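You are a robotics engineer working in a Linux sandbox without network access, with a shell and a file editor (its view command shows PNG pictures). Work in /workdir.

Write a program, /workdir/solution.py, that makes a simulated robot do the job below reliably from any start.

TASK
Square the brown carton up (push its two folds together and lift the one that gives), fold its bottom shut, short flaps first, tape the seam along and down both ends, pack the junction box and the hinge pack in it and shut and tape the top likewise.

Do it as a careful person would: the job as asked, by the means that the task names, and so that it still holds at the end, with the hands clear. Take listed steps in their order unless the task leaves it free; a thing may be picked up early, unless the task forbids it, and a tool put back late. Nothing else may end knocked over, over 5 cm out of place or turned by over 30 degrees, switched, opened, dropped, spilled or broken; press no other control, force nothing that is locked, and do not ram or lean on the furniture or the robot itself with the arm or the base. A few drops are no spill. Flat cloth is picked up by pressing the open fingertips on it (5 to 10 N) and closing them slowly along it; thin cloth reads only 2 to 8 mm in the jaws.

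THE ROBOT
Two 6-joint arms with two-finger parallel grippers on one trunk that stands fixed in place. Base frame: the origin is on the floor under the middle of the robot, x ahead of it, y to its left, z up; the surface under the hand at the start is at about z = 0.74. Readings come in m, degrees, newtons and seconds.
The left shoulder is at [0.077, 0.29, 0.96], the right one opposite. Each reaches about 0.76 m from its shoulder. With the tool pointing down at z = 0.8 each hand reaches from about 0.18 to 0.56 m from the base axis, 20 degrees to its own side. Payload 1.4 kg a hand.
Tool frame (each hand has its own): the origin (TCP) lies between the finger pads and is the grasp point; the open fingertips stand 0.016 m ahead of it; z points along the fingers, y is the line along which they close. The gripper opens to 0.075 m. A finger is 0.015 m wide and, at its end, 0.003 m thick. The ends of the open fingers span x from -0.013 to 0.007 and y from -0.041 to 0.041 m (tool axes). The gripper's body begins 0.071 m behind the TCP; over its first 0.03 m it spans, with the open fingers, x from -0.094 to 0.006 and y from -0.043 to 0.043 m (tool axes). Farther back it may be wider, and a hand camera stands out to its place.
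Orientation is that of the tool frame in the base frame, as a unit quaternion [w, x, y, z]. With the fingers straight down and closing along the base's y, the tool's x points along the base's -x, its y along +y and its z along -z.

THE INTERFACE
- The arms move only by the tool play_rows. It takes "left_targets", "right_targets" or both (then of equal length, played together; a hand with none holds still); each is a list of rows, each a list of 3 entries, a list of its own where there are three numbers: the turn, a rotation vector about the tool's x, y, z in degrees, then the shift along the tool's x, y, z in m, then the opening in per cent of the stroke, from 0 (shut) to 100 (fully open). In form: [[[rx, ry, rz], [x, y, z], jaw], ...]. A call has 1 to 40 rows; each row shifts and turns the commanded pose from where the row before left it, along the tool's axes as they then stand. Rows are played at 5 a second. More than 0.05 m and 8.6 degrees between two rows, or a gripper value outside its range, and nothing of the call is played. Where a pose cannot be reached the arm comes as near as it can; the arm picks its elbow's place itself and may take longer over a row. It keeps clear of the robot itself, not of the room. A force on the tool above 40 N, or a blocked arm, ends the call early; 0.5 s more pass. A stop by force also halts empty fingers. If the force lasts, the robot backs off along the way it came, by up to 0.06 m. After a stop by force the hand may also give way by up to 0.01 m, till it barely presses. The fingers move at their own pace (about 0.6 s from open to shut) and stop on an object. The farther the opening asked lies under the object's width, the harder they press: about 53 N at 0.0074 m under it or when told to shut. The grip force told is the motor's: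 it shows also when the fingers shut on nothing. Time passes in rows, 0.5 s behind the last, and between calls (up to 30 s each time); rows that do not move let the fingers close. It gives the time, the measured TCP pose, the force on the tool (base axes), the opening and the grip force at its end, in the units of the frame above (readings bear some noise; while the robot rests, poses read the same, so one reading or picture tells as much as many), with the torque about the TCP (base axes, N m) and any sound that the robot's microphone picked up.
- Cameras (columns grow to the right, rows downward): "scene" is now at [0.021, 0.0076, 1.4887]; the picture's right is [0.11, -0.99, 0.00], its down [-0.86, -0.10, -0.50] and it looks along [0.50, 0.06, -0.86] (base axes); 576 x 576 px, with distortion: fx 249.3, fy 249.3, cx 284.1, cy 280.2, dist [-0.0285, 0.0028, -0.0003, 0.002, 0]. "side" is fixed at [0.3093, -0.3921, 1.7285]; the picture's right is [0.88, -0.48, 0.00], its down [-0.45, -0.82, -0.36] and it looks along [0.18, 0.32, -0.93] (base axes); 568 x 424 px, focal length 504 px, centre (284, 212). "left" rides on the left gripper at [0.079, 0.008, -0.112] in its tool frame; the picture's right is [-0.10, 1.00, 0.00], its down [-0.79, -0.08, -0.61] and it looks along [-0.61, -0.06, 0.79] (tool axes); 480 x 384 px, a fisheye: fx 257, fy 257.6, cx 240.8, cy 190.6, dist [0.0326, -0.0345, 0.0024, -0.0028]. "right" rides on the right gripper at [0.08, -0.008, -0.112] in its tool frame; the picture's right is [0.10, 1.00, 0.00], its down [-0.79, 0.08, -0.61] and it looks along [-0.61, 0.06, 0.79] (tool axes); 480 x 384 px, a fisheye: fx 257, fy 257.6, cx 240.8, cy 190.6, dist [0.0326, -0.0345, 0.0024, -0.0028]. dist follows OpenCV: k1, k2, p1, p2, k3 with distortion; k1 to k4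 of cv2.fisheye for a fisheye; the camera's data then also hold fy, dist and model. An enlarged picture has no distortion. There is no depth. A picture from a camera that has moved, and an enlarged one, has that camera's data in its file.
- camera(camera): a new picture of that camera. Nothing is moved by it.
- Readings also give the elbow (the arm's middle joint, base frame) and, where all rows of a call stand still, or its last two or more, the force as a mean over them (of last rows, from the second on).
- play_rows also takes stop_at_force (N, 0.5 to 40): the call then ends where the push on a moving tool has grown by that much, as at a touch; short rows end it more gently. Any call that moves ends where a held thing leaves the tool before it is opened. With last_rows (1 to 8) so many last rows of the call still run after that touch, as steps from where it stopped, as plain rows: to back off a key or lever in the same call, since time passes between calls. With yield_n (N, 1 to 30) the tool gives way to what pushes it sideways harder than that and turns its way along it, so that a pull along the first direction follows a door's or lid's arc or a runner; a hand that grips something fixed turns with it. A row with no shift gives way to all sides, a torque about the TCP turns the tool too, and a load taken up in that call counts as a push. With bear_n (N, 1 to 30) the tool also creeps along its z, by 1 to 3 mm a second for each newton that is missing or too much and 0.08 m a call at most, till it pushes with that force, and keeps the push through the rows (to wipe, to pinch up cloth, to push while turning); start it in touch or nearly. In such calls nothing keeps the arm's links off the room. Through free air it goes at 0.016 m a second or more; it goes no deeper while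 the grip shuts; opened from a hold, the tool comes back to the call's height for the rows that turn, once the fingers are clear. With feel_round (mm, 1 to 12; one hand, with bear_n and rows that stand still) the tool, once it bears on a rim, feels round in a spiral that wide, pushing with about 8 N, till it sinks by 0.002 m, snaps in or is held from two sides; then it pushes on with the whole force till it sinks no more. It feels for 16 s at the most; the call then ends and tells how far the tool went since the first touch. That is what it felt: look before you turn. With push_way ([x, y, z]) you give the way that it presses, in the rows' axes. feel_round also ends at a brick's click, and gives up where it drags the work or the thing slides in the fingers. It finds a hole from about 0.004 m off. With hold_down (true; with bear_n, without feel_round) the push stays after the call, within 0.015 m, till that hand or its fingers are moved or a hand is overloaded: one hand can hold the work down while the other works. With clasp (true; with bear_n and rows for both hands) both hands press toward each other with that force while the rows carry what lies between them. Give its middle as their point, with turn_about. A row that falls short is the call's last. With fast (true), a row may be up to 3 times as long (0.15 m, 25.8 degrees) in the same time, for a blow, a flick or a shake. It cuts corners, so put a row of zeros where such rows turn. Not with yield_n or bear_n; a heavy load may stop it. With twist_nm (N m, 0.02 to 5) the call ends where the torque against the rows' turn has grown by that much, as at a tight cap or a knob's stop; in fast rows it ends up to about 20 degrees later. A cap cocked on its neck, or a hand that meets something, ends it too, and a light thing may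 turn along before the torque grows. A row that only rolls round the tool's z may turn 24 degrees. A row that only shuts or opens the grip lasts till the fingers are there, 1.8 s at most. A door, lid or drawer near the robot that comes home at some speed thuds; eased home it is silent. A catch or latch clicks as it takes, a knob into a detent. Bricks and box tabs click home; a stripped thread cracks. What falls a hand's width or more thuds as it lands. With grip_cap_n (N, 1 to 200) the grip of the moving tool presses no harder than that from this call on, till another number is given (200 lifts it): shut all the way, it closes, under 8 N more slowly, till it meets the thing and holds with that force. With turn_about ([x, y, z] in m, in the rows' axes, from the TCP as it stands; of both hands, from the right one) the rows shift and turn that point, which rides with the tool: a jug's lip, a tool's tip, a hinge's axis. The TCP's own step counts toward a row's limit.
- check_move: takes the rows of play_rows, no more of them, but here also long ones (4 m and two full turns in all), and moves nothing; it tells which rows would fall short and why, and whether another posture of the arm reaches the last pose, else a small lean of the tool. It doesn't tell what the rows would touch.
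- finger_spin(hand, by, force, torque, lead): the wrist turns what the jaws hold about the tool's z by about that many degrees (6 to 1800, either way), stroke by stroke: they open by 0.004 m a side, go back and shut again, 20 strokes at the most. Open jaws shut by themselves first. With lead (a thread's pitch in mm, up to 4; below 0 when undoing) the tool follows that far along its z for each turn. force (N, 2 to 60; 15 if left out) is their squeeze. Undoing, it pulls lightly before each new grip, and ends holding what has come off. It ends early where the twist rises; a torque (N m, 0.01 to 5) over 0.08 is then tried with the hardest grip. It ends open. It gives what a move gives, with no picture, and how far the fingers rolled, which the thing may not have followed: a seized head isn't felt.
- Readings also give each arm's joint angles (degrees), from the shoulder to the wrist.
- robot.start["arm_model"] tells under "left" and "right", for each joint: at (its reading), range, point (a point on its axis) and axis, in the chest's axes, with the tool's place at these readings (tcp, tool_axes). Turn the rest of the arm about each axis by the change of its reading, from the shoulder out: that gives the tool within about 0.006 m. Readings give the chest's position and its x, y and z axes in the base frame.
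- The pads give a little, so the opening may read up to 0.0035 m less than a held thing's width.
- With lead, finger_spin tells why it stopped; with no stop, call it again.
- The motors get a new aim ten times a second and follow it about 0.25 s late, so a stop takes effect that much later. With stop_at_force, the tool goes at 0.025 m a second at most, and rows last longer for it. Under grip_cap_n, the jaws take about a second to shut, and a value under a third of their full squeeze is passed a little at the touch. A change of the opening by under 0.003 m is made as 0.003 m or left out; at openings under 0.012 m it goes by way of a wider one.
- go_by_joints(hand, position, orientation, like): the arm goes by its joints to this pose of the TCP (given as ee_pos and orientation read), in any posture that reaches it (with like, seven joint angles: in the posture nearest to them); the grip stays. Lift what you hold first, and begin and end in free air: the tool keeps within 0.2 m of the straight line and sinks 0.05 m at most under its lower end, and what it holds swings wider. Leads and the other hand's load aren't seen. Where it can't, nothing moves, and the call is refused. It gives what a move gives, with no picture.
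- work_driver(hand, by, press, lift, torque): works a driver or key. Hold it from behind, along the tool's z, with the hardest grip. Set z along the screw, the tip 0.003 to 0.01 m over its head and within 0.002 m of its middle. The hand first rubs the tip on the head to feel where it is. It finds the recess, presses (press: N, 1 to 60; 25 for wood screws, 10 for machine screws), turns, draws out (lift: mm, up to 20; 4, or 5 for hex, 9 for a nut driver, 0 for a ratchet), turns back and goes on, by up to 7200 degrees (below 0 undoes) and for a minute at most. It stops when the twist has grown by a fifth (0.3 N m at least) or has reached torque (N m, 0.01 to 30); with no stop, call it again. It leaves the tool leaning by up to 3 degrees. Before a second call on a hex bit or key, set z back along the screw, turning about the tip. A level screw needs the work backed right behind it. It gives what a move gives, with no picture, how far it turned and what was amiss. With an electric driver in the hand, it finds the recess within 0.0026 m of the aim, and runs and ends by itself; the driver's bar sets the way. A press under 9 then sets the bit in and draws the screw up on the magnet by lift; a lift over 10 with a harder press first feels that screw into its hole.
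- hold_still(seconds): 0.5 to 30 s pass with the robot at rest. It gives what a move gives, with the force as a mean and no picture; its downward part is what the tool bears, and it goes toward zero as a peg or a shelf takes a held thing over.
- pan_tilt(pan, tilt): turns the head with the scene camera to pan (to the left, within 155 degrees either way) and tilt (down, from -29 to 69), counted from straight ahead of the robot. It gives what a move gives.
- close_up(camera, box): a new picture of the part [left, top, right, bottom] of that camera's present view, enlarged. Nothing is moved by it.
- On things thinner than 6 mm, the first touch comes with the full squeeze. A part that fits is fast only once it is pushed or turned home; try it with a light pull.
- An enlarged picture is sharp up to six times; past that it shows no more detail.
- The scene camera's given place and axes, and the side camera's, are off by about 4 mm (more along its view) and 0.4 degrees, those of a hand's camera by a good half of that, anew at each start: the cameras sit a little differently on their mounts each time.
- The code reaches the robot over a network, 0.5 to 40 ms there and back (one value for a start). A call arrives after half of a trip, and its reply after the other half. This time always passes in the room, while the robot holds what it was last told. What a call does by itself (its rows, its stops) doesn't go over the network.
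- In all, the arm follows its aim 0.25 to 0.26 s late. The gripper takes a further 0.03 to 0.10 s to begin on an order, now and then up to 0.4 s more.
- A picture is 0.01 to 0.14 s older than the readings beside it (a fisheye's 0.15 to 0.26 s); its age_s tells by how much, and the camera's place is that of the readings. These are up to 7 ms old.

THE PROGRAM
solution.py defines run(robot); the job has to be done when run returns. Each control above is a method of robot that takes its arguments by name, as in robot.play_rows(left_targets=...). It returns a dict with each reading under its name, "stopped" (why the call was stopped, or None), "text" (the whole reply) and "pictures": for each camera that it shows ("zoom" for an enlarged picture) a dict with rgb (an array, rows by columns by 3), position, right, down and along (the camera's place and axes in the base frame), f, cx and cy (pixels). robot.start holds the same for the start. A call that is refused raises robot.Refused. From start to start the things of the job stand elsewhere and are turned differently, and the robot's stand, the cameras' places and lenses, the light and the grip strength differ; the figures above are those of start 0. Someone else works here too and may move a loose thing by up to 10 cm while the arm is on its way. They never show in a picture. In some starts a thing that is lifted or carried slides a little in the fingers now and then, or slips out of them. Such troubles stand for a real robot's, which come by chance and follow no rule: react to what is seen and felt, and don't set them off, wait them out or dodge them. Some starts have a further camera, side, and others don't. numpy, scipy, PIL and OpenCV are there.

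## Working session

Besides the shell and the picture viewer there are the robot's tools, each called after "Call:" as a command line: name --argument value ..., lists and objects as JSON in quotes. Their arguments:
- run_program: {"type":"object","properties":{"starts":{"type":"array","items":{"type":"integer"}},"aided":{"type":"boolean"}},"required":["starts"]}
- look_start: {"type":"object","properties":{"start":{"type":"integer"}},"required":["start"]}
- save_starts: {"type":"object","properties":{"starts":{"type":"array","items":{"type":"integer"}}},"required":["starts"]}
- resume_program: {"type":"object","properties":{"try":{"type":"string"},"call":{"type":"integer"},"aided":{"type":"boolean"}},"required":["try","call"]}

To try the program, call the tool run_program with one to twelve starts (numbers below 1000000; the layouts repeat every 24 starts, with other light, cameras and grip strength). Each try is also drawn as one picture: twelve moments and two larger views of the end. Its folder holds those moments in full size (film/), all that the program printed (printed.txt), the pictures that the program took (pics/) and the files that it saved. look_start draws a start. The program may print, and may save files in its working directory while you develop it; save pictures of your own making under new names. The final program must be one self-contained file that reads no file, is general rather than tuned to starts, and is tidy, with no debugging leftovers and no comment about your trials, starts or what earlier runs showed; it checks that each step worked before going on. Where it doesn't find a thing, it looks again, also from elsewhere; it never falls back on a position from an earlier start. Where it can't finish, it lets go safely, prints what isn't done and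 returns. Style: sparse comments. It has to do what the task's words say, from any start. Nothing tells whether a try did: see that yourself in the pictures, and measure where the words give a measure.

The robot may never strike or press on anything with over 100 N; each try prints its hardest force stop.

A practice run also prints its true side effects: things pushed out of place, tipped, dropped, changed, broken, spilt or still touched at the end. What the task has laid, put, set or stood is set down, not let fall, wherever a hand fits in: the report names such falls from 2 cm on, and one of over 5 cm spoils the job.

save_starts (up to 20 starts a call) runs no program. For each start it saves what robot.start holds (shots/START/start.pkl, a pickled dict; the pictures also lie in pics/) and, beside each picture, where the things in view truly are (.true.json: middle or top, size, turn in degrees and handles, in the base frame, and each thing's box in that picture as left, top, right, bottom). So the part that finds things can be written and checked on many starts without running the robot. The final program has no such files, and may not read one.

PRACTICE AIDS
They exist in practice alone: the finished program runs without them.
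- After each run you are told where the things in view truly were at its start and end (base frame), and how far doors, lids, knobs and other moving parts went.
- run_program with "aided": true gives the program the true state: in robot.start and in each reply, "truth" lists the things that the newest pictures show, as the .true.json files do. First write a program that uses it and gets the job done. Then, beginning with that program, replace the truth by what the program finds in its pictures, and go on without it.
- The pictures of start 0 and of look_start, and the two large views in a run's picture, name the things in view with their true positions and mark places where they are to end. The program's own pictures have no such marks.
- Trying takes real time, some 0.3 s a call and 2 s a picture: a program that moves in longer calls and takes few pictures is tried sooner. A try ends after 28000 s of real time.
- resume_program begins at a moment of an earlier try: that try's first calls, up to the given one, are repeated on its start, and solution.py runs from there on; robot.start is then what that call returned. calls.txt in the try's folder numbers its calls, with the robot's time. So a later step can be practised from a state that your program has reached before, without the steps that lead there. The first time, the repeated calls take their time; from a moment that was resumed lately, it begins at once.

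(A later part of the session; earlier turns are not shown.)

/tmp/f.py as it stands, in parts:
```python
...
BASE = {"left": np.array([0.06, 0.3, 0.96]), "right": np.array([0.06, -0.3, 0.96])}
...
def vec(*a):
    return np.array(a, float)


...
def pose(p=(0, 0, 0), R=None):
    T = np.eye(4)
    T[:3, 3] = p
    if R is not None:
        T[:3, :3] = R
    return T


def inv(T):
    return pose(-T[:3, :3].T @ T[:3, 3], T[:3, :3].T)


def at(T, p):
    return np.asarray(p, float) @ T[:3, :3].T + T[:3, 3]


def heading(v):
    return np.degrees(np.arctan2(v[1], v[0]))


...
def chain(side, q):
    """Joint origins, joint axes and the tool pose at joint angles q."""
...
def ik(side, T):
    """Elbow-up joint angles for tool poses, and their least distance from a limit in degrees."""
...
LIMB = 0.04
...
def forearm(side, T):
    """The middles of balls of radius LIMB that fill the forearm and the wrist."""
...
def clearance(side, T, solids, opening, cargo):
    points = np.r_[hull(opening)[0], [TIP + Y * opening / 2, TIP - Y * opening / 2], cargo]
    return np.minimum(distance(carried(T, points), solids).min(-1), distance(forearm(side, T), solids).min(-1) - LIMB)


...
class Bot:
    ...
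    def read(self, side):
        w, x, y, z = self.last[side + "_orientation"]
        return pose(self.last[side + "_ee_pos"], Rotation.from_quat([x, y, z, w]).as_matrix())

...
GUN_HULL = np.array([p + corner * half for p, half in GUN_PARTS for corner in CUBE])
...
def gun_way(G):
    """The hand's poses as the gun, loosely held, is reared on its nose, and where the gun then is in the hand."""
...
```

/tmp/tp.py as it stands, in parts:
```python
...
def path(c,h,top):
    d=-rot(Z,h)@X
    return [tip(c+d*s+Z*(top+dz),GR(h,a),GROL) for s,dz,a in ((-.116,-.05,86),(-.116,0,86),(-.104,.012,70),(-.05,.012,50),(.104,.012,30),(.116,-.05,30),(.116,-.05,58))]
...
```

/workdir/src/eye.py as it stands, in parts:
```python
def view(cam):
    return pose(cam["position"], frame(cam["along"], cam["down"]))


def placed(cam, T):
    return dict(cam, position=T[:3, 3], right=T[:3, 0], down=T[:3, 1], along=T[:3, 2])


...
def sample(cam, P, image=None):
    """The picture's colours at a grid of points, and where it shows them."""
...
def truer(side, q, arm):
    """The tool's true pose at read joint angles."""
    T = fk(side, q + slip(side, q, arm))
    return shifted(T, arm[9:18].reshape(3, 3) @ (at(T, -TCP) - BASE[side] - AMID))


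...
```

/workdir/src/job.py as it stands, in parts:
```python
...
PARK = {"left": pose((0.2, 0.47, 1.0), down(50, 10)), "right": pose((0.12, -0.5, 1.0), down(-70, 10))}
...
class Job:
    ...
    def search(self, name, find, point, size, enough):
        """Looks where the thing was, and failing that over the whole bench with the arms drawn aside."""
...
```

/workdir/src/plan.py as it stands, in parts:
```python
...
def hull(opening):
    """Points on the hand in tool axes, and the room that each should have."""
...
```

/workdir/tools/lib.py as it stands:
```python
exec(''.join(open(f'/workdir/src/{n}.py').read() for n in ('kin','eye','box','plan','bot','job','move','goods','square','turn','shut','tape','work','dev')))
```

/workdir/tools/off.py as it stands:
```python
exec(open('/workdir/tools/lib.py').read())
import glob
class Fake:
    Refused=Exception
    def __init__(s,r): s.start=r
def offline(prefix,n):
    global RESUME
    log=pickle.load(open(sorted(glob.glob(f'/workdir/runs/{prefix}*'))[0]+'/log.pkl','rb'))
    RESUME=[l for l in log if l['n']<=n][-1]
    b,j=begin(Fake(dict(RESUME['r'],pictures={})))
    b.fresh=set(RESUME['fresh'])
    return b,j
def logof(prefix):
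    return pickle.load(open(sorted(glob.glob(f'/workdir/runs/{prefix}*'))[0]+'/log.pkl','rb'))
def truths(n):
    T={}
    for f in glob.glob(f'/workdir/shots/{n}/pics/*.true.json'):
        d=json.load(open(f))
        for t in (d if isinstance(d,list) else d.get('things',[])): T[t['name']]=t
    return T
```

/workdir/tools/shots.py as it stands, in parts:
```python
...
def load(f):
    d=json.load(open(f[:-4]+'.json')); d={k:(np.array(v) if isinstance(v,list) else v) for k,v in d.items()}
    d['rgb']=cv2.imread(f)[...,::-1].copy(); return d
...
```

View /workdir/runs/146_start189/film.png

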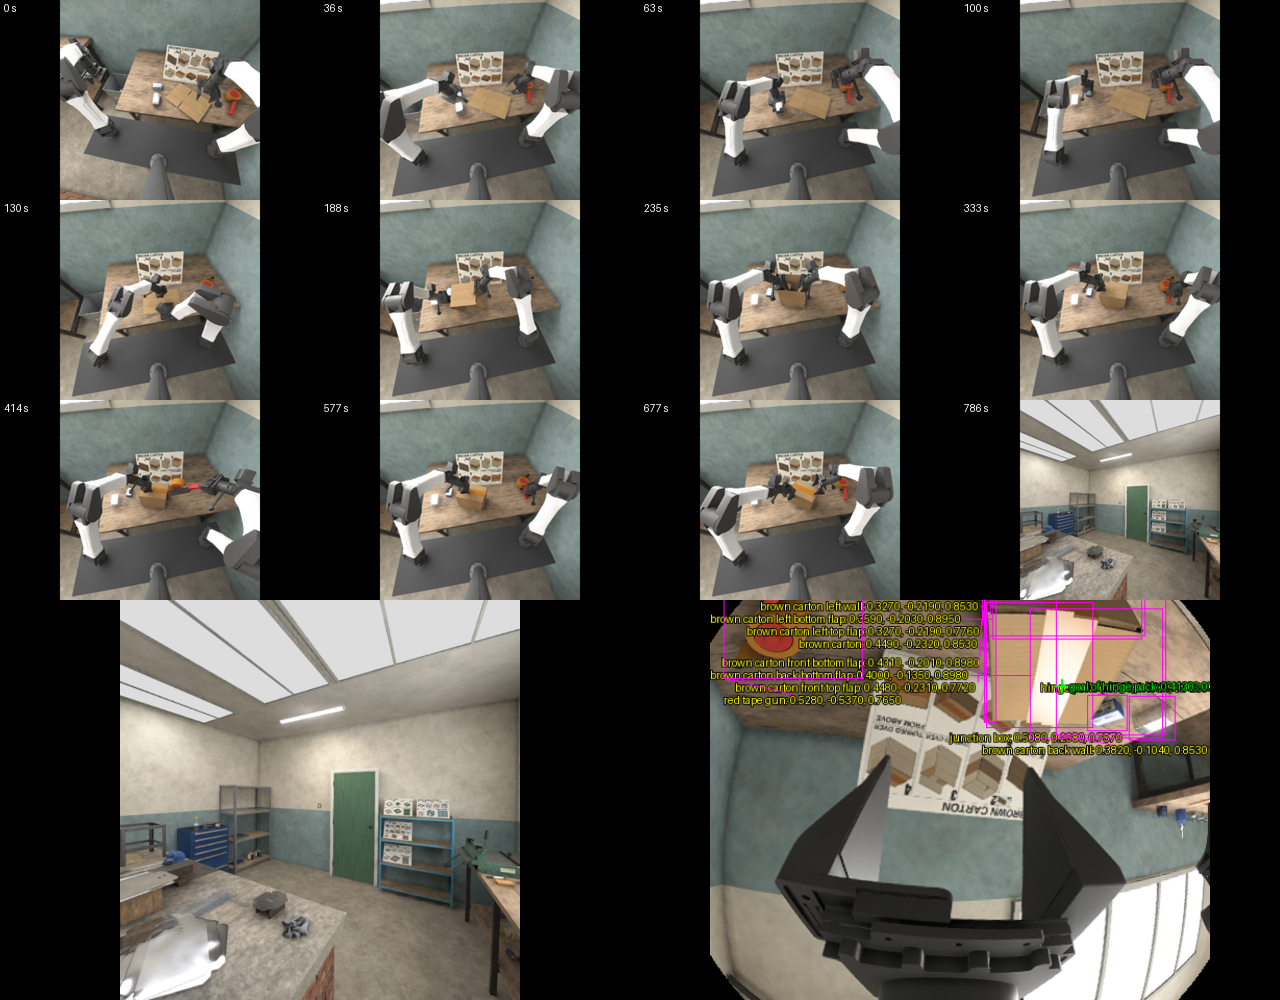

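```bash
cd /workdir && cat src/plan.py; cat > /tmp/q.py <<'E'
exec(open('/workdir/tools/off.py').read())
np.set_printoptions(precision=1)
def show(run,ns):
    for l in logof(run):
        if l['n'] in ns:
            r=l['r']; w,x,y,z=r['right_orientation']; T=pose(r['right_ee_pos'],Rotation.from_quat([x,y,z,w]).as_matrix())
            S=np.array(l['sent']['right']); q=ik('right',T)[0]
            d=at(S,hull(0)[0])-BASE['right']; i=np.linalg.norm(d,axis=1).argmin(); dc=np.linalg.norm(at(np.array(l['cmd']['right']),hull(0)[0])-BASE['right'],axis=1).min()
            print(l['n'],np.degrees(q),(T-S)[:3,3]*1000,'near',d[i]*1000,round(np.linalg.norm(d[i])*1000),round(dc*1000),'elbow',vec(*r['right_elbow'])*1000,'wrist',chain('right',q)[0][3]*1000,[x[:150] for x in r['text'].split('\n') if re.search('reach|leant|stopped in',x)])
show('146_start189',range(336,352))
show('146_start187',range(208,224))
E
python3 /tmp/q.py; sed -n 340,350p runs/146_start189/calls.txt
```

```text
LIMB = 0.04
CUBE = np.array([(x, y, z) for x in (-1, 1) for y in (-1, 1) for z in (-1, 1)])
ATTITUDES = np.array([down(yaw, lean, toward) for lean in range(0, 95, 10)
                      for toward in np.linspace(-180, 180, 1 + round(30 * np.sin(np.radians(lean))), endpoint=False)
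                      for yaw in range(-180, 180, 15)])


def hull(opening):
    """Points on the hand in tool axes, and the room that each should have."""
    points = []
    for s in (-1, 1):
        for d in (0.012, 0.027, 0.042, 0.058, 0.074):
            points += [(x, s * (opening / 2 + 0.003 + 0.31 * d), 0.016 - d) for x in np.linspace(0.006, -0.004 - 1.23 * d, 2 + int(d / 0.018))]
        points += [(x, s * y, z) for x in (-0.094, -0.06, -0.027, 0.006) for y in (0.015, 0.043) for z in (-0.073, -0.097)]
        points += [(x, s * 0.018, z) for x in (0.035, 0.068, 0.1) for z in (-0.107, -0.137)]
    points += [(x - 0.044, y, z) for x, y in zip(*arc(0.034, np.arange(0, 360, 60))) for z in (-0.13, -0.165, -0.195)]
    points = np.array(points)
    return points, np.minimum(0.22 * np.hypot(points[:, 0], points[:, 2] - 0.016), 0.02)


def carried(T, points):
    return points @ np.swapaxes(T[..., :3, :3], -1, -2) + T[..., None, :3, 3]


def distance(points, solids):
    least = np.full(points.shape[:-1], np.inf)
    for P, half in solids:
        d = abs(at(inv(P), points)) - half
        least = np.minimum(least, np.linalg.norm(np.maximum(d, 0), axis=-1) + np.minimum(d.max(-1), 0))
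    return least


def room(T, solids, opening=0.0):
    """The hand's clearance at poses T; 1 is ample, 0 is a touch."""
    points, need = hull(opening)
    return (distance(carried(T, points), solids) / need).min(-1)


def forearm(side, T):
    """The middles of balls of radius LIMB that fill the forearm and the wrist."""
    q = ik(side, T)[0]
    out = np.stack([np.cos(q[..., 0]), np.sin(q[..., 0]), 0 * q[..., 0]], -1)
    way = lambda pitch: out * np.cos(pitch)[..., None] - Z * np.sin(pitch)[..., None]
    elbow = BASE[side] + 0.02 * out + UPPER * way(q[..., 1] - np.pi / 2)
    fore, pitch = FORE * way(q[..., 1] + q[..., 2] - FORE_BEND), q[..., 1:4].sum(-1)
    wrist = elbow + fore + WRIST * way(pitch)
    return np.stack([elbow + t * fore for t in (0.4, 0.6, 0.8, 1)] + [wrist, wrist + 0.045 * way(pitch - np.pi / 2)], -2)


def ease(side, T, solids, opening=0.0):
    score = ik(side, T)[1] / 18
    fine = score > -1
    score[fine] = np.min([score[fine], room(T[fine], solids, opening), (distance(forearm(side, T[fine]), solids).min(-1) - LIMB) / 0.02], 0)
    return score


def clearance(side, T, solids, opening, cargo):
    points = np.r_[hull(opening)[0], [TIP + Y * opening / 2, TIP - Y * opening / 2], cargo]
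    return np.minimum(distance(carried(T, points), solids).min(-1), distance(forearm(side, T), solids).min(-1) - LIMB)


def tips(p, R, point=TIP):
    T = np.tile(np.eye(4), (len(R), 1, 1))
    T[:, :3, :3], T[:, :3, 3] = R, p - R @ point
    return T


def touch(p, normal, R):
    """The pose in which the shut fingertips touch a face at p."""
    return tip(p + normal * (abs(normal @ R) @ (0.006, 0.003, 0)), R)


def attitude(side, stations, opening=0.0, like=None, among=ATTITUDES):
    """The one attitude of the tool that best serves all (tip place, solids) stations."""
    score = np.full(len(among), 1.0)
    for p, _ in stations:
        score = np.minimum(score, ik(side, tips(p, among))[1] / 18)
    for p, solids in stations:
        fine = score > min(0.3, score.max() - 0.01)
        score[fine] = np.minimum(score[fine], room(tips(p, among[fine]), solids, opening))
        score[~fine] -= 9
    best = np.argmax(score + (0 if like is None else 0.1 * np.einsum("nij,ij->n", among, like)))
    return among[best], score[best]


def reaching(side, R, *points):
    """The attitude R, leaned outward no more than it takes to reach the points."""
    axis = np.cross(points[0] - BASE[side], Z)
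    return max((rot(axis, lean) @ R for lean in range(0, 40, 4)), key=lambda R: min(10, *(ik(side, tip(p, R))[1] for p in points)))


def body(T):
    return [(T @ pose((-0.044, 0, -0.12)), vec(0.05, 0.045, 0.07)), (T @ pose((-0.035, 0, -0.035)), vec(0.045, 0.06, 0.03))]


def limbs(side, T, opening):
    """Clouds of points whose hulls hold the arm and the hand."""
    points, balls = hull(opening)[0], forearm(side, T)
    x, y, z = points.T
    hand = [at(T, points[part]) for part in ((z > -0.08) & (y > 0), (z > -0.08) & (y < 0), (z < -0.06) & (x < 0.01), (z < -0.1) & (x > -0.02))]
    elbow = 3 * balls[0] - 2 * balls[1]
    return [(np.array(part)[:, None] + CUBE * pad).reshape(-1, 3)
            for parts, pad in ((hand, 0.008), (([BASE[side], elbow], [elbow, balls[3]], balls[3:]), LIMB)) for part in parts]


336 [-30.1 -43.7  46.5  37.6 -40.9  37.3] [  6.  -30.1 -40. ] near [ 62.9  49.4 141.7] 163 156 elbow [ -80. -219. 1151.] wrist [ 133.9 -342.8 1198.6] []
337 [-29.9 -43.2  45.9  37.9 -40.7  37.2] [  4.3 -28.5 -41.4] near [ 65.6  48.8 145. ] 166 159 elbow [ -78.8 -219.9 1152.9] wrist [ 135.2 -343.3 1200.7] []
338 [-30.  -42.9  46.5  36.6 -40.9  37.3] [  2.2 -27.1 -28.3] near [ 69.8  47.  129.2] 154 153 elbow [ -78.1 -220.1 1153.9] wrist [ 136.8 -344.4 1197.7] []
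339 [-30.  -42.9  49.1  34.  -40.8  37.3] [  4.5 -28.1 -28.7] near [ 69.2  47.4 117.6] 144 143 elbow [ -78.  -220.3 1153. ] wrist [ 138.2 -345.  1186.8] []
340 [-30.  -43.4  52.1  31.2 -40.9  37.4] [  5.2 -28.4 -29.9] near [ 68.5  47.  105.8] 135 134 elbow [ -80.  -218.9 1152. ] wrist [ 137.8 -345.  1173.9] []
341 [-29.9 -43.8  54.1  29.5 -40.9  37.4] [  6.  -28.1 -29.2] near [67.3 46.7 96.9] 127 127 elbow [ -80.9 -218.9 1149.8] wrist [ 137.1 -344.4 1166. ] []
342 [-30.  -44.5  56.2  27.9 -40.9  37.3] [  5.6 -27.8 -29.8] near [66.3 46.4 89. ] 120 121 elbow [ -83.  -217.1 1147.9] wrist [ 135.3 -343.5 1157.4] []
343 [-30.4 -44.7  56.2  27.3 -40.5  35.9] [ -5.3  -1.3 -18.5] near [80.6 35.4 70.5] 113 112 elbow [ -83.  -215.9 1147.9] wrist [ 134.6 -343.7 1157.6] []
344 [-48.2 -34.9  66.1  22.5 -51.2  16.1] [ -3.4  -8.1 -18.5] near [53.8 -6.8  1.3] 54 53 elbow [ -27.1 -202.1 1177.2] wrist [ 133.1 -381.8 1100.9] []
345 [-48.8 -34.9  66.1  22.6 -51.8  15. ] [-234.7  251.3  -83.8] near [ 280.7 -205.6   93.7] 360 353 elbow [ -25.9 -201.2 1177. ] wrist [ 132.3 -382.5 1101.1] ["right hand out of reach, approached as far as the arm can: row 1 (row 1: the arm would meet the robot's body; short by 0.024 m and 2.0 degrees)"]
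346 [-48.9 -34.9  66.2  22.4 -52.   15. ] [-234.7  251.3  -83.8] near [ 280.7 -205.6   93.7] 360 353 elbow [ -25.9 -201.2 1177. ] wrist [ 132.  -382.6 1100.5] []
348 [-51.6 -37.   52.2  39.8 -57.3  13.4] [-4.4 -7.9 -6.9] near [54.6 -2.2 66.9] 86 81 elbow [ -25.9 -190.9 1171.1] wrist [ 130.3 -388.8 1164.6] []
349 [-34.9  13.2  29.7 -28.5 -11.4  -0.2] [-11.9  25.5 -43.5] near [ 283.6 -208.7  100.5] 366 353 elbow [ 126.  -345.9 1216.9] wrist [ 306.7 -472.  1094. ] []
350 [-34.4  16.6  32.1 -34.9 -11.1  -0.4] [ -3.3  24.  -27.3] near [ 279.6 -206.4   67.3] 354 348 elbow [ 139.  -354.  1213.1] wrist [ 309.3 -470.6 1068.6] []
351 [-34.3  17.1  33.3 -34.9 -11.4  -1.1] [ 1.8 22.3 -4. ] near [ 275.  -203.2   53.6] 346 348 elbow [ 140. -355. 1212.] wrist [ 307.7 -469.1 1061.9] []
209 [-73.3 -13.5  21.5  70.3  -0.1  -3.7] [ 4.7 -3.6  2.3] near [ 34.4 -85.8 123.1] 154 157 elbow [  48.1 -259.  1217. ] wrist [ 120.  -500.3 1242.1] []
212 [-49.   37.5 -17.7  65.7 -14.  -63.2] [-117.5  -15.8   88. ] near [ 377.9 -260.1  -41.5] 461 451 elbow [ 179. -437. 1169.] wrist [ 343.1 -625.8 1143. ] ['the right forearm leant on something, up to 47 N', 'stopped in row 15 (right hand): the arm was blocked; the commanded pose is now the measured one']
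213 [-49.1  37.5 -17.7  65.6 -14.  -62.8] [-118.   -15.8   88.1] near [ 377.9 -260.1  -41.5] 461 451 elbow [ 179. -437. 1169.] wrist [ 342.6 -625.9 1143.1] []
214 [-49.   37.6 -17.6  65.7 -14.1 -62.8] [ 0.3  0.8 -0.9] near [ 160.6 -340.8   16.5] 377 371 elbow [ 179. -437. 1169.] wrist [ 343.2 -625.9 1142.1] []
215 [-49.   37.6 -17.7  65.6 -14.1 -62.8] [ 0.3  0.7 -1. ] near [ 160.6 -340.8   16.5] 377 371 elbow [ 179. -437. 1169.] wrist [ 343.2 -626.  1142. ] []
216 [-49.   37.6 -17.7  65.6 -14.1 -62.8] [ 0.3  0.7 -1. ] near [ 160.6 -340.8   16.5] 377 371 elbow [ 179. -437. 1169.] wrist [ 343.2 -626.  1142. ] []
217 [-49.   37.6 -17.6  65.5 -14.1 -62.8] [ 0.5 -3.   7.3] near [ 161.8 -340.4    8.1] 377 371 elbow [ 179. -437. 1169.] wrist [ 343.6 -625.7 1141.4] []
218 [-49.   37.5 -22.8  71.9 -14.1 -63.3] [  3.2   5.1 -29.5] near [ 156.5 -346.5   68.4] 386 379 elbow [ 179.  -435.9 1168.9] wrist [ 344.1 -626.8 1165.1] ['the right forearm leant on something, up to 14 N', 'stopped in row 5 (right hand): the arm was blocked; the commanded pose is now the measured one']
219 [-49.   37.6 -22.8  71.8 -14.1 -63.3] [  3.3   5.  -29.9] near [ 156.5 -346.5   68.4] 386 379 elbow [ 179.  -435.9 1168.9] wrist [ 344.2 -626.9 1164.7] []
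220 [-49.   37.5 -22.7  71.8 -14.1 -63.2] [0.1 0.3 0.1] near [ 160.2 -340.4   39.4] 378 372 elbow [ 179.  -435.9 1168.9] wrist [ 344.3 -626.5 1164.8] []
221 [ -7.8 -14.7  19.8  49.2 -12.2 -19.8] [-0.1  0.9 -1.5] near [145.6 -43.5 121.5] 195 190 elbow [  13.  -294.  1215.1] wrist [ 260.5 -327.5 1253.4] []
222 [-73.7 -13.1  21.   71.   -0.1  -4. ] [ 3.  -3.7  3. ] near [ 34.4 -85.8 123.1] 154 157 elbow [  48.8 -262.  1216.8] wrist [ 119.1 -502.7 1242.9] []
340 558.6 s play_rows
341 559.4 s play_rows
342 560.2 s play_rows
343 561.4 s play_rows
344 563.2 s play_rows
345 564.2 s play_rows
346 565.0 s go_by_joints
347 566.2 s play_rows
348 569.2 s play_rows
349 571.0 s play_rows
350 572.2 s play_rows
```

```bash
cd /workdir && cat > /tmp/q.py <<'E'
exec(open('/workdir/tools/off.py').read())
np.set_printoptions(precision=3)
seen={}
for d in sorted(glob.glob('/workdir/runs/1[2-4]*_start*'))[::-1]:
    L=int(d.split('start')[1])%24
    if not os.path.exists(d+'/log.pkl') or (L in seen and '146' not in d): continue
    log=pickle.load(open(d+'/log.pkl','rb'))
    if log[0]['n']>5 or len(log)<200: continue
    seen[L]=1; J=log[-1]['job']; B=J['bench']; rows=[]
    for l in log:
        r=l['r']; w,x,y,z=r['right_orientation']; T=pose(r['right_ee_pos'],Rotation.from_quat([x,y,z,w]).as_matrix())
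        H=truer('right',ik('right',T)[0],log[-1]['offset']['right'])
        rows.append((at(inv(B)@H,hull(r['right_opening'])[0])[:,1].min(),at(inv(B),forearm('right',H))[:,1].min()-LIMB,l['n'],'leant' in r['text']))
    rows=np.array(rows); o=at(inv(B),J['outline'])
    print(f"L{L:2}",d[14:],'bench',B[:2,3],round(heading(B[:3,0])),'outline',o[:,1].min().round(3),o[:,0].max().round(3),'gun',at(inv(B)@J['gun_place'],GUN_HULL)[:,1].min().round(3),'hand',rows[rows[:,0].argmin(),[0,2]],'arm',rows[rows[:,1].argmin(),[1,2]],rows[rows[:,3]>0][:,:3].round(3).tolist())
E
python3 /tmp/q.py | sort; grep -l leant runs/*/out.txt
```

```text
L 0 143_start120 bench [0.385 0.415] -8 outline -1.1 0.62 gun -0.973 hand [-1.049 37.   ] arm [ -1.038 214.   ] []
L 1 135_start145 bench [0.305 0.354] 15 outline -1.1 0.62 gun -0.955 hand [ -0.946 258.   ] arm [ -0.94 258.  ] []
L 2 126_start98 bench [0.394 0.441] -11 outline -1.1 0.62 gun -1.011 hand [-1.092  1.   ] arm [ -1.08 465.  ] []
L 3 144_start99 bench [0.339 0.414] 0 outline -1.1 0.61 gun -1.007 hand [-1.013 37.   ] arm [-1.009 37.   ] []
L 4 143_start124 bench [0.295 0.51 ] 4 outline -1.1 0.62 gun -0.987 hand [ -1.156 484.   ] arm [ -1.189 484.   ] []
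L 5 126_start101 bench [0.393 0.411] -9 outline -1.1 0.62 gun -0.981 hand [-1.053  1.   ] arm [-1.038  1.   ] []
L 6 144_start102 bench [0.471 0.345] -13 outline -1.1 0.62 gun -1.009 hand [ -1.033 468.   ] arm [ -1.042 469.   ] []
L 7 126_start103 bench [0.452 0.286] -12 outline -1.1 0.62 gun -1.008 hand [ -1.015 298.   ] arm [ -1.019 299.   ] []
L 8 143_start128 bench [0.137 0.492] 14 outline -1.1 0.62 gun -0.916 hand [-1.092 16.   ] arm [-1.077 13.   ] []
L 9 126_start105 bench [0.321 0.52 ] -1 outline -1.1 0.62 gun -1.038 hand [-1.13  1.  ] arm [ -1.148 294.   ] []
L10 141_start178 bench [0.249 0.522] 6 outline -1.1 0.62 gun -1.014 hand [-1.123 13.   ] arm [-1.104  1.   ] []
L11 143_start131 bench [0.323 0.347] -10 outline -1.1 0.62 gun -1.035 hand [ -1.017 457.   ] arm [ -1.019 422.   ] []
L12 141_start156 bench [0.452 0.396] -10 outline -1.1 0.62 gun -0.926 hand [-1.047 37.   ] arm [-1.033 37.   ] []
L13 143_start133 bench [0.318 0.501] 0 outline -1.1 0.62 gun -1.01 hand [ -1.146 213.   ] arm [ -1.121 213.   ] []
L14 135_start134 bench [0.224 0.463] 5 outline -1.1 0.62 gun -1.015 hand [ -1.068 268.   ] arm [ -1.089 270.   ] []
L15 135_start135 bench [0.368 0.414] -8 outline -1.1 0.62 gun -0.978 hand [-1.043 37.   ] arm [ -1.033 255.   ] []
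L16 135_start136 bench [0.449 0.282] -8 outline -1.1 0.62 gun -0.934 hand [ -0.99 285.  ] arm [ -1.007 285.   ] []
L17 135_start137 bench [0.283 0.493] -1 outline -1.1 0.62 gun -1.082 hand [ -1.149 249.   ] arm [ -1.166 249.   ] []
L18 135_start138 bench [0.259 0.428] -8 outline -1.1 0.62 gun -0.955 hand [-1.053  1.   ] arm [-1.039  1.   ] []
L19 146_start187 bench [0.195 0.502] 6 outline -1.1 0.62 gun -1.074 hand [ -1.232 224.   ] arm [ -1.217 213.   ] [[-1.189, -1.217, 212.0], [-1.187, -1.217, 218.0]]
L20 143_start140 bench [0.471 0.425] -14 outline -1.1 0.62 gun -1.006 hand [-1.087  1.   ] arm [ -1.073 472.   ] []
L21 146_start189 bench [0.251 0.425] 1 outline -1.1 0.62 gun -1.123 hand [ -1.061 207.   ] arm [ -1.047 208.   ] []
L22 127_start118 bench [0.439 0.512] -14 outline -1.1 0.62 gun -1.025 hand [-1.167 37.   ] arm [-1.151  1.   ] []
L23 127_start119 bench [0.413 0.349] -14 outline -1.1 0.62 gun -1.07 hand [ -1.122 272.   ] arm [ -1.146 273.   ] []
runs/009_start0/out.txt
runs/038_start10/out.txt
runs/141_start168/out.txt
runs/146_start187/out.txt
```

```bash
cd /workdir && sed -n 38,57p src/eye.py; grep -h leant runs/141_start168/out.txt runs/038_start10/out.txt | cut -c1-200; grep -n "around(\|solids\[" src/*.py | cut -c1-190; cat > /tmp/q.py <<'E'
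src=open('/workdir/tools/shots.py').read().split('def make')[0]; exec(src)
ims=[]
for run in ('146_start187','143_start124','135_start137','127_start118'):
    d='/workdir/runs/'+run; J=pickle.load(open(d+'/log.pkl','rb'))[-1]['job']; B=J['bench']
    pics=[p for p in sorted(glob.glob(d+'/pics/*.png')) if '/000_' not in p]
    cam=placed(load(pics[0]),view(J['scene']))
    x,y=np.mgrid[0.8:-0.2:-0.0025,-0.7:-1.5:-0.0025]
    im=np.uint8(sample(cam,at(B,np.dstack([x,y,0*x])))[0]).copy()
    for yy in (1.1,1.2,1.3): im[::6,int((yy-0.7)/0.0025)]=(255,255,0)
    ims.append(im)
cv2.imwrite('/workdir/v/a.png',np.hstack(ims)[...,::-1])
E
python3 /tmp/q.py
```

```text
CELL = 0.00125
CORNER = vec(0.1, -0.85)


def grid(z):
    x, y = np.meshgrid(CORNER[0] + CELL * np.arange(680), CORNER[1] + CELL * np.arange(1120), indexing="ij")
    return np.stack([x, y, np.full_like(x, z)], -1)


def mosaic(cams, z):
    G = grid(z)
    top = np.zeros(G.shape, np.uint8)
    for cam in cams:
        image, seen = sample(cam, G)
        top[seen] = image[seen]
    return top


def grain(rgb):
the right forearm leant on something, up to 21 N !! stopped stopped in row 1 (right hand): the arm was blocked (forearm on something outside); the commanded pose is now the measure
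the right forearm leant on something, up to 9 N the right forearm leant on something, up to 9 N !! recover stopped in row 1 (right hand):
the right forearm leant on something, up to 9 N the right forearm leant on something, up to 9 N the right forearm leant on something, up to 7 N restore [ 0.5394 -0.3444  0.763 ] [133.   0.   0.]
!r-6 !r-11 !r-15 !r-20 !r-25 !r-29 !r-34 !r-39 !r-44 !r-48 the right forearm leant on something, up to 44 N !! stopped stopped in row 35 (right hand): the arm was blocked; the commanded pose is now th
!r-5 !r-10 !r-15 !r-19 !r-24 !r-29 !r-34 !r-38 !r-43 !r-48 the right forearm leant on something, up to 39 N !! stopped stopped in row 34 (right hand): the arm was blocked; the commanded pose is now th
!r-5 !r-10 !r-15 !r-19 !r-24 !r-29 !r-34 !r-38 !r-43 !r-48 the right forearm leant on something, up to 74 N !! stopped stopped in row 35 (right hand): the arm was blocked; the commanded pose is now th
!r-6 !r-10 !r-15 !r-20 !r-25 !r-29 !r-34 !r-39 !r-44 !r-48 the right forearm leant on something, up to 69 N !! stopped stopped in row 35 (right hand): the arm was blocked; the commanded pose is now th
the right forearm leant on something, up to 7 N !! recover stopped in row 35 (right hand)
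!r-5 !r-10 !r-15 !r-19 !r-24 !r-29 !r-34 !r-38 !r-43 !r-48 the right forearm leant on something, up to 55 N !! stopped stopped in row 34 (right hand): the arm was blocked; the commanded pose is now th
!r-5 !r-10 !r-15 !r-19 !r-24 !r-29 !r-34 !r-38 !r-43 !r-48 the right forearm leant on something, up to 6 N !! stopped stopped in row 34 (right hand): the force on the tool passed its limit at 40 N (th
!r-5 !r-10 !r-15 !r-19 !r-24 !r-29 !r-34 !r-38 !r-43 !r-48 the right forearm leant on something, up to 39 N !! stopped stopped in row 35 (right hand): the arm was blocked; the commanded pose is now th
the right forearm leant on something, up to 4 N the right forearm leant on something, up to 4 N !! recover stopped in row 35 (right hand)
the right forearm leant on something, up to 4 N the right forearm leant on something, up to 5 N !r-10 !r-17 !r-22 !r-26 restore [ 0.5393 -0.3438  0.763 ] [133.   0.   0.]
!r-5 !r-10 !r-15 !r-19 !r-24 !r-29 !r-34 !r-38 !r-43 !r-48 the right forearm leant on something, up to 64 N !! stopped stopped in row 35 (right hand): the arm was blocked; the commanded pose is now th
the right forearm leant on something, up to 16 N !! recover stopped in row 35 (right hand)
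the right forearm leant on something, up to 5 N !r-9 !r-14 !r-18 HALT the tape gun cannot be put back
   >> 86 ['the left wrist leant on something, up to 7 N']
   >> 87 ['the left wrist leant on something, up to 6 N']
   >> 96 ['the right wrist leant on something, up to 5 N']
src/goods.py:24:        bot, (P, half), solids, options = self.bot, self.things[name], self.around(*self.carton, but=name), []
src/goods.py:34:                    options.append((min(ease(s, ends, solids[1:], gap).min(), 0.5) - lean / 60, s, pad, pull, ends))
src/goods.py:63:        bot, (P, half), solids = self.bot, self.things[name], self.around(*self.carton, but=name)
src/goods.py:86:            self.travel(self.around(*self.carton), left=PARK["left"], right=REST["right"])
src/goods.py:100:            self.travel(self.around(*self.carton), left=PARK["left"])
src/goods.py:131:        K, solids = self.carton[0], self.around(*self.carton)
src/move.py:21:    def around(self, *carton, but=None):
src/move.py:55:        self.travel(self.around(*self.carton), **PARK)
src/move.py:58:        self.travel(self.around(*self.carton), **REST)
src/shut.py:40:                                                   self.around(K, angle, bent(flaps, {5: a, 7: a}), but=i), 0.038)
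src/shut.py:43:        self.travel(self.around(K, angle, flaps), dict.fromkeys(SIDES, 85), **{s: shifted(T, Z * 0.05) for s, T in ready.items()})
src/shut.py:64:        solids = self.around(K, angle, bent(flaps, {5: 180, 7: 95}))
src/shut.py:67:        self.travel(self.around(K, angle, flaps), dict(right=75), right=over)
src/shut.py:80:        score = np.min([ease("right", np.array([hand(*o, a) for o in options]) @ pose(-Z * back), self.around(K, angle, bent(flaps, {i: a}), but=i), wide)
src/shut.py:84:        self.travel(self.around(K, angle, flaps), dict(right=53), right=way(flaps[i]) @ pose(-Z * 0.05))
src/shut.py:96:        self.travel(self.around(K, angle, flaps), dict(left=100), left=self.lid_hold(K, 0.08, aside)); st("over", "left")
src/shut.py:143:            stations = [(at(F, (0.034, v, h)), self.around(K, angle, bent(flaps, {4: far, 5: 90, 6: near}), but=7))
src/shut.py:151:            self.travel(self.around(K, angle, flaps), dict(left=0), left=hold(aside, 0.07))
src/square.py:30:        bot, solids = self.bot, self.around()
src/square.py:36:            reach[s] = np.cumprod((ease(s, paths[s], solids[1:], 0.022) > 0.4) & (carried(inv(self.bench) @ way, marks)[..., 0] > 0.025), 0).sum(0)
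src/square.py:76:        bot, solids = self.bot, self.around(*self.carton)
src/square.py:110:        self.travel(self.around(), left=REST["left"])
src/square.py:139:        self.travel(self.around(*self.carton), dict(left=0, right=67), left=shifted(stop(0.025), Z * 0.025), right=shifted(push(angle, gap=0.02), Z * 0.02))
src/tape.py:32:        self.travel(self.around(*self.carton), right=PARK["right"])
src/tape.py:34:        self.travel(self.around(*self.carton), dict(right=80), right=shifted(gun_way(G)[0][0], Z * 0.05))
src/tape.py:168:        bot, solids = self.bot, [*self.around(*self.carton, but="gun"), (TRUNK[0], TRUNK[1] + (0.02, 0.05, 0.05))]
src/tape.py:171:        self.travel(self.around(*self.carton), dict(right=80 + 19 * on_edge), right=start @ pose(-Z * 0.055))
src/tape.py:184:            self.travel(self.around(*self.carton), right=PARK["right"])
src/tape.py:189:                if G[2, 2] < -0.97 and ease("right", np.array(gun_way(G)[0]), self.around(*self.carton, but="gun")[1:], 0.06).min() > 0.2:
src/tape.py:197:        bot, path = self.bot, self.route("right", T, self.around(*self.carton, but="gun")[1:], 0)
src/tape.py:208:            worth = np.min([ease("right", places @ inv(posture) @ T, solids[1:], 0.06) for T in gun_way(posture)[0][::17]], 0).clip(max=0.7)
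src/tape.py:211:        worth += 20 * np.min([x - 0.02, y + 1.1, distance(points, solids[1:]) - 0.03, 0 * x], (0, 2)) - np.linalg.norm(places - G, axis=(1, 2)) / 10
src/turn.py:41:                score = np.min([ease(side, hands(F, tilt, out), self.around(carton(F, tilt), angle, flaps, but=i), 0.04)
src/turn.py:48:        self.travel(self.around(K, angle, flaps), {side: 85}, **{**REST, side: hand(foot, 0, 0.06)})
src/turn.py:74:            stations = [(point(n, 0.004), self.around(pose(K[:3, 3], rot(Z, turns[n]) @ K[:3, :3]), angle, flaps)) for n in (0, len(turns) // 2, -1)]
src/turn.py:78:        self.travel(self.around(K, angle, flaps), dict.fromkeys(SIDES, 0), **{s: p[0] for s, p in paths.items()}); st("ready", *SIDES)
src/turn.py:90:        self.travel(self.around(K, angle, flaps), dict.fromkeys(SIDES, 100), **{s: p[0] for s, p in paths.items()}); st("ready", *SIDES)
src/turn.py:121:        solids = lambda a: self.around(tilted(a) @ inv(foot) @ K, angle, flaps)
```

View /workdir/v/a.png

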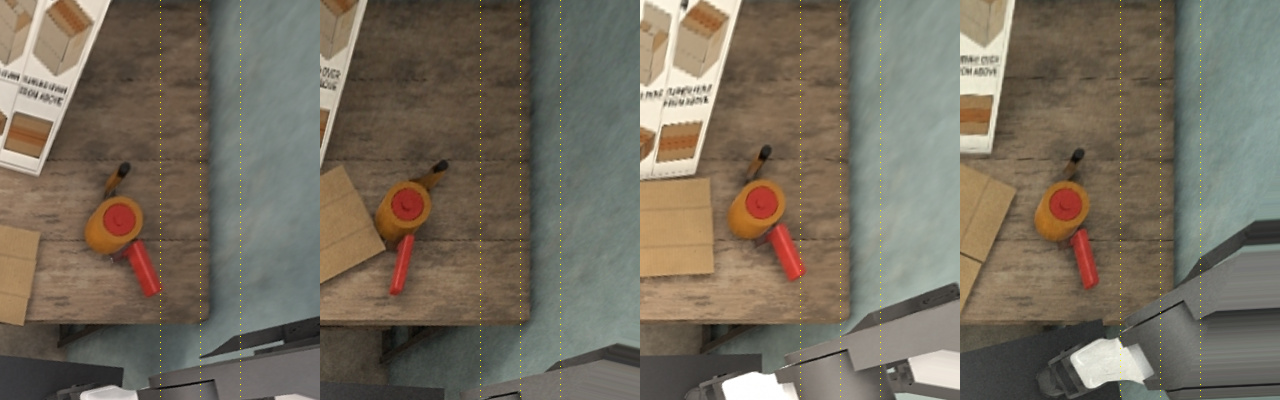

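```bash
cd /workdir && grep -c "robot's body" runs/1[2-4]*/out.txt | grep -v ":0"; cat > /tmp/q.py <<'E'
exec(open('/workdir/tools/off.py').read())
np.set_printoptions(precision=3)
seen={}
for d in sorted(glob.glob('/workdir/runs/1[2-4]*_start*'))[::-1]:
    L=int(d.split('start')[1])%24
    if not os.path.exists(d+'/log.pkl') or (L in seen and '146' not in d): continue
    log=pickle.load(open(d+'/log.pkl','rb'))
    if log[0]['n']>5 or len(log)<200: continue
    seen[L]=1; J=log[-1]['job']; B=J['bench']; txt=open(d+'/out.txt').read(); by={l['n']:l for l in log}
    near=lambda n:round(np.linalg.norm(at(np.array(by[n]['cmd']['right']),hull(0)[0])-BASE['right'],axis=1).min()*1000)
    wall=[(B@pose(-Y*1.31),vec(1,0.1,1))]
    way=np.array(gun_way(J['gun_place'])[0])
    print(f"L{L:2}",d[14:],'in',[near(int(n)) for n in re.findall(r'(\d+) beside',txt)],'end',[near(int(n)-3) for n in re.findall(r'(\d+) nose',txt)],'out',[near(int(n)-2) for n in re.findall(r'(\d+) nose',txt)],re.findall(r'skew (\S+)',txt),'wall',clearance('right',way,wall,0.06,np.zeros((0,3))).min().round(3),clearance('right',PARK['right'][None],wall,0.075,np.zeros((0,3))).round(3))
E
python3 /tmp/q.py | sort
```

```text
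runs/121_start69/out.txt:1
runs/132_start122/out.txt:7
runs/134_start21/out.txt:2
runs/135_start137/out.txt:2
runs/135_start138/out.txt:1
runs/146_start189/out.txt:1Traceback (most recent call last):
  File "/tmp/q.py", line 13, in <module>
    print(f"L{L:2}",d[14:],'in',[near(int(n)) for n in re.findall(r'(\d+) beside',txt)],'end',[near(int(n)-3) for n in re.findall(r'(\d+) nose',txt)],'out',[near(int(n)-2) for n in re.findall(r'(\d+) nose',txt)],re.findall(r'skew (\S+)',txt),'wall',clearance('right',way,wall,0.06,np.zeros((0,3))).min().round(3),clearance('right',PARK['right'][None],wall,0.075,np.zeros((0,3))).round(3))
                                                                                               ~~~~^^^^^^^^^^
  File "/tmp/q.py", line 10, in <lambda>
    near=lambda n:round(np.linalg.norm(at(np.array(by[n]['cmd']['right']),hull(0)[0])-BASE['right'],axis=1).min()*1000)
                                                   ~~^^^
KeyError: 347
```

```bash
cd /workdir && sed -i "s/by\[n\]\['cmd'\]/by.get(n,log[0])['cmd']/" /tmp/q.py; python3 /tmp/q.py | sort; grep -h -B1 -A1 "robot's body" runs/{121_start69,134_start21,135_start137,135_start138}/out.txt | sed 's/([-0-9 |]*)//g; s/<[-0-9,]*>//g; s/\*rip //g' | cut -c1-200
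```

```text
L 0 143_start120 in [193, 197, 203, 203, 203, 203] end [272, 173, 287, 212, 202, 211, 215, 220] out [309, 154, 322, 198, 213, 198, 228, 206] ['-5', '-5', '-5', '-5', '-5', '-5', '-5', '-5'] wall 0.276 [0.162]
L 1 135_start145 in [159, 208] end [198, 241] out [166, 217] ['-5', '-5'] wall 0.268 [0.331]
L 2 126_start98 in [142, 204, 102, 81] end [172, 233, 139, 126] out [153, 224, 123, 100] ['-5', '-5', '-5', '-5'] wall 0.144 [0.13]
L 3 144_start99 in [247, 256, 264, 258] end [187, 216, 174, 168] out [166, 199, 174, 166] ['-5', '-5', '-5', '-5'] wall 0.232 [0.197]
L 4 143_start124 in [244, 243, 247, 247, 231, 231, 231] end [274, 164, 221, 194, 386, 169, 213, 167] out [310, 135, 260, 168, 384, 128, 259, 128] ['-5', '-5', '-5', '-5', '-5', '-5', '-5', '-5'] wall 0.253 [0.115]
L 5 126_start101 in [129, 199, 85, 73] end [157, 216, 129, 126] out [138, 208, 103, 93] ['-5', '-5', '-5', '-5'] wall 0.179 [0.164]
L 6 144_start102 in [233, 242, 234, 226] end [173, 225, 153, 156] out [151, 209, 140, 141] ['-5', '-5', '-5', '-5'] wall 0.186 [0.203]
L 7 126_start103 in [152, 177] end [169, 201] out [155, 184] ['-5', '-5'] wall 0.208 [0.268]
L 8 143_start128 in [208, 223, 224, 223, 224, 224] end [210, 203, 222, 233, 328, 226, 313, 229] out [217, 164, 228, 206, 355, 199, 344, 203] ['-5', '-5', '-5', '-5', '-5', '-5', '-5', '-5'] wall 0.246 [0.155]
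L 9 126_start105 in [130, 168, 121, 141] end [145, 313, 181, 123, 141] out [126, 311, 166, 116, 141] ['-5', '-5', '-5', '-5', '-5'] wall 0.122 [0.084]
L10 141_start178 in [142, 212] end [276, 303] out [328, 341] ['-5', '-5'] wall 0.184 [0.11]
L11 143_start131 in [141, 145, 217, 217, 215, 216, 217] end [232, 180, 293, 234, 264, 238, 255, 242] out [274, 165, 323, 227, 301, 230, 252, 236] ['-5', '-5', '-5', '-5', '-5', '-5', '-5', '-5'] wall 0.21 [0.236]
L12 141_start156 in [157, 205] end [289, 309] out [340, 349] ['-5', '-5'] wall 0.238 [0.165]
L13 143_start133 in [215, 211, 224, 224, 224, 225, 224, 224] end [181, 213, 245, 213, 216, 213] out [150, 195, 278, 194, 237, 194] ['-5', '-5', '-5', '-5', '-5', '-5', '-5', '-5'] wall 0.213 [0.107]
L14 135_start134 in [140, 153] end [172, 162] out [145, 150] ['-5', '-5'] wall 0.133 [0.163]
L15 135_start135 in [153, 200] end [176, 213] out [156, 198] ['-5', '-5'] wall 0.24 [0.167]
L16 135_start136 in [186, 230] end [205, 241] out [194, 234] ['-5', '-5'] wall 0.217 [0.288]
L17 135_start137 in [105, 65] end [127, 52] out [96, 157] ['-5', '1'] wall 0.057 [0.115]
L18 135_start138 in [82, 59] end [136, 70] out [96, 231] ['-5', '-5'] wall 0.197 [0.168]
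L19 146_start187 in [190, 198, 177, 157] end [174, 206, 135, 121] out [157, 195, 123, 96] ['-5', '-5', '-5', '-5'] wall 0.067 [0.124]
L20 143_start140 in [211, 211, 217, 217, 218, 218, 218] end [124, 148, 211, 188, 191, 272, 189] out [144, 129, 239, 172, 177, 307, 174] ['-5', '-5', '-5', '-5', '-5', '-5', '-5', '-5'] wall 0.191 [0.124]
L21 146_start189 in [170, 147] end [128, 157] out [104, 81] ['-5', '-5'] wall 0.155 [0.187]
L22 127_start118 in [147, 105, 131, 94] end [165, 142, 137, 122] out [142, 103, 131, 99] ['-5', '-5', '-5', '-5'] wall 0.14 [0.046]
L23 127_start119 in [169, 233] end [188] out [174] ['-5', '-5'] wall 0.076 [0.21]
474 over K 387 -23 -106 roller -1 38 -8 hat 69 36 88 F -1 -1 -4 
*snap, rip right hand out of reach, approached as far as the arm can: row 1 (row 1: the arm would meet the robot's body; short by 0.012 m and 5.0 degrees) !! stopped row 1 (row 1: the arm would meet t
!! recover row 1 (row 1: the arm would me
--
gun 22.0
right hand out of reach, approached as far as the arm can: row 3 (row 3: the arm would meet the robot's body; short by 0.006 m and 0.0 degrees) !! stopped {'right': "row 3 (row 3: the arm would meet t
509 handle R393,78,-107 F0,0,0 o22
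--
gun 25.0
right hand out of reach, approached as far as the arm can: row 4 (row 4: the arm would meet the robot's body; short by 0.009 m and 0.0 degrees) !! stopped {'right': "row 4 (row 4: the arm would meet t
531 handle R384,85,-110 F1,0,0 o22
--
skew 1
right hand out of reach, approached as far as the arm can: row 11 (row 11: the arm would meet the robot's body; short by 0.008 m and 2.0 degrees) !! stopped {'right': "row 11 (row 11: the arm would me
256 beside K 426 -66 -118 roller 198 -144 -5 hat 65 40 91 F 0 0 -3 
257 over K 426 -66 -118 roller -3 44 -5 hat 64 35 90 F 0 -2 -2 
right hand out of reach, approached as far as the arm can: row 4 (row 4: the arm would meet the robot's body; short by 0.006 m and 0.0 degrees) !! stopped {'right': "row 4 (row 4: the arm would meet t
tab 4
--
*snap tab 4
right hand out of reach, approached as far as the arm can: row 2 (row 2: the arm would meet the robot's body; short by 0.014 m and 1.0 degrees) !! stopped {'right': "row 2 (row 2: the arm would meet t
323 nose K 422 -12 -110 roller 472 -134 -242 hat 92 91 56 F 0 0 -2 
```

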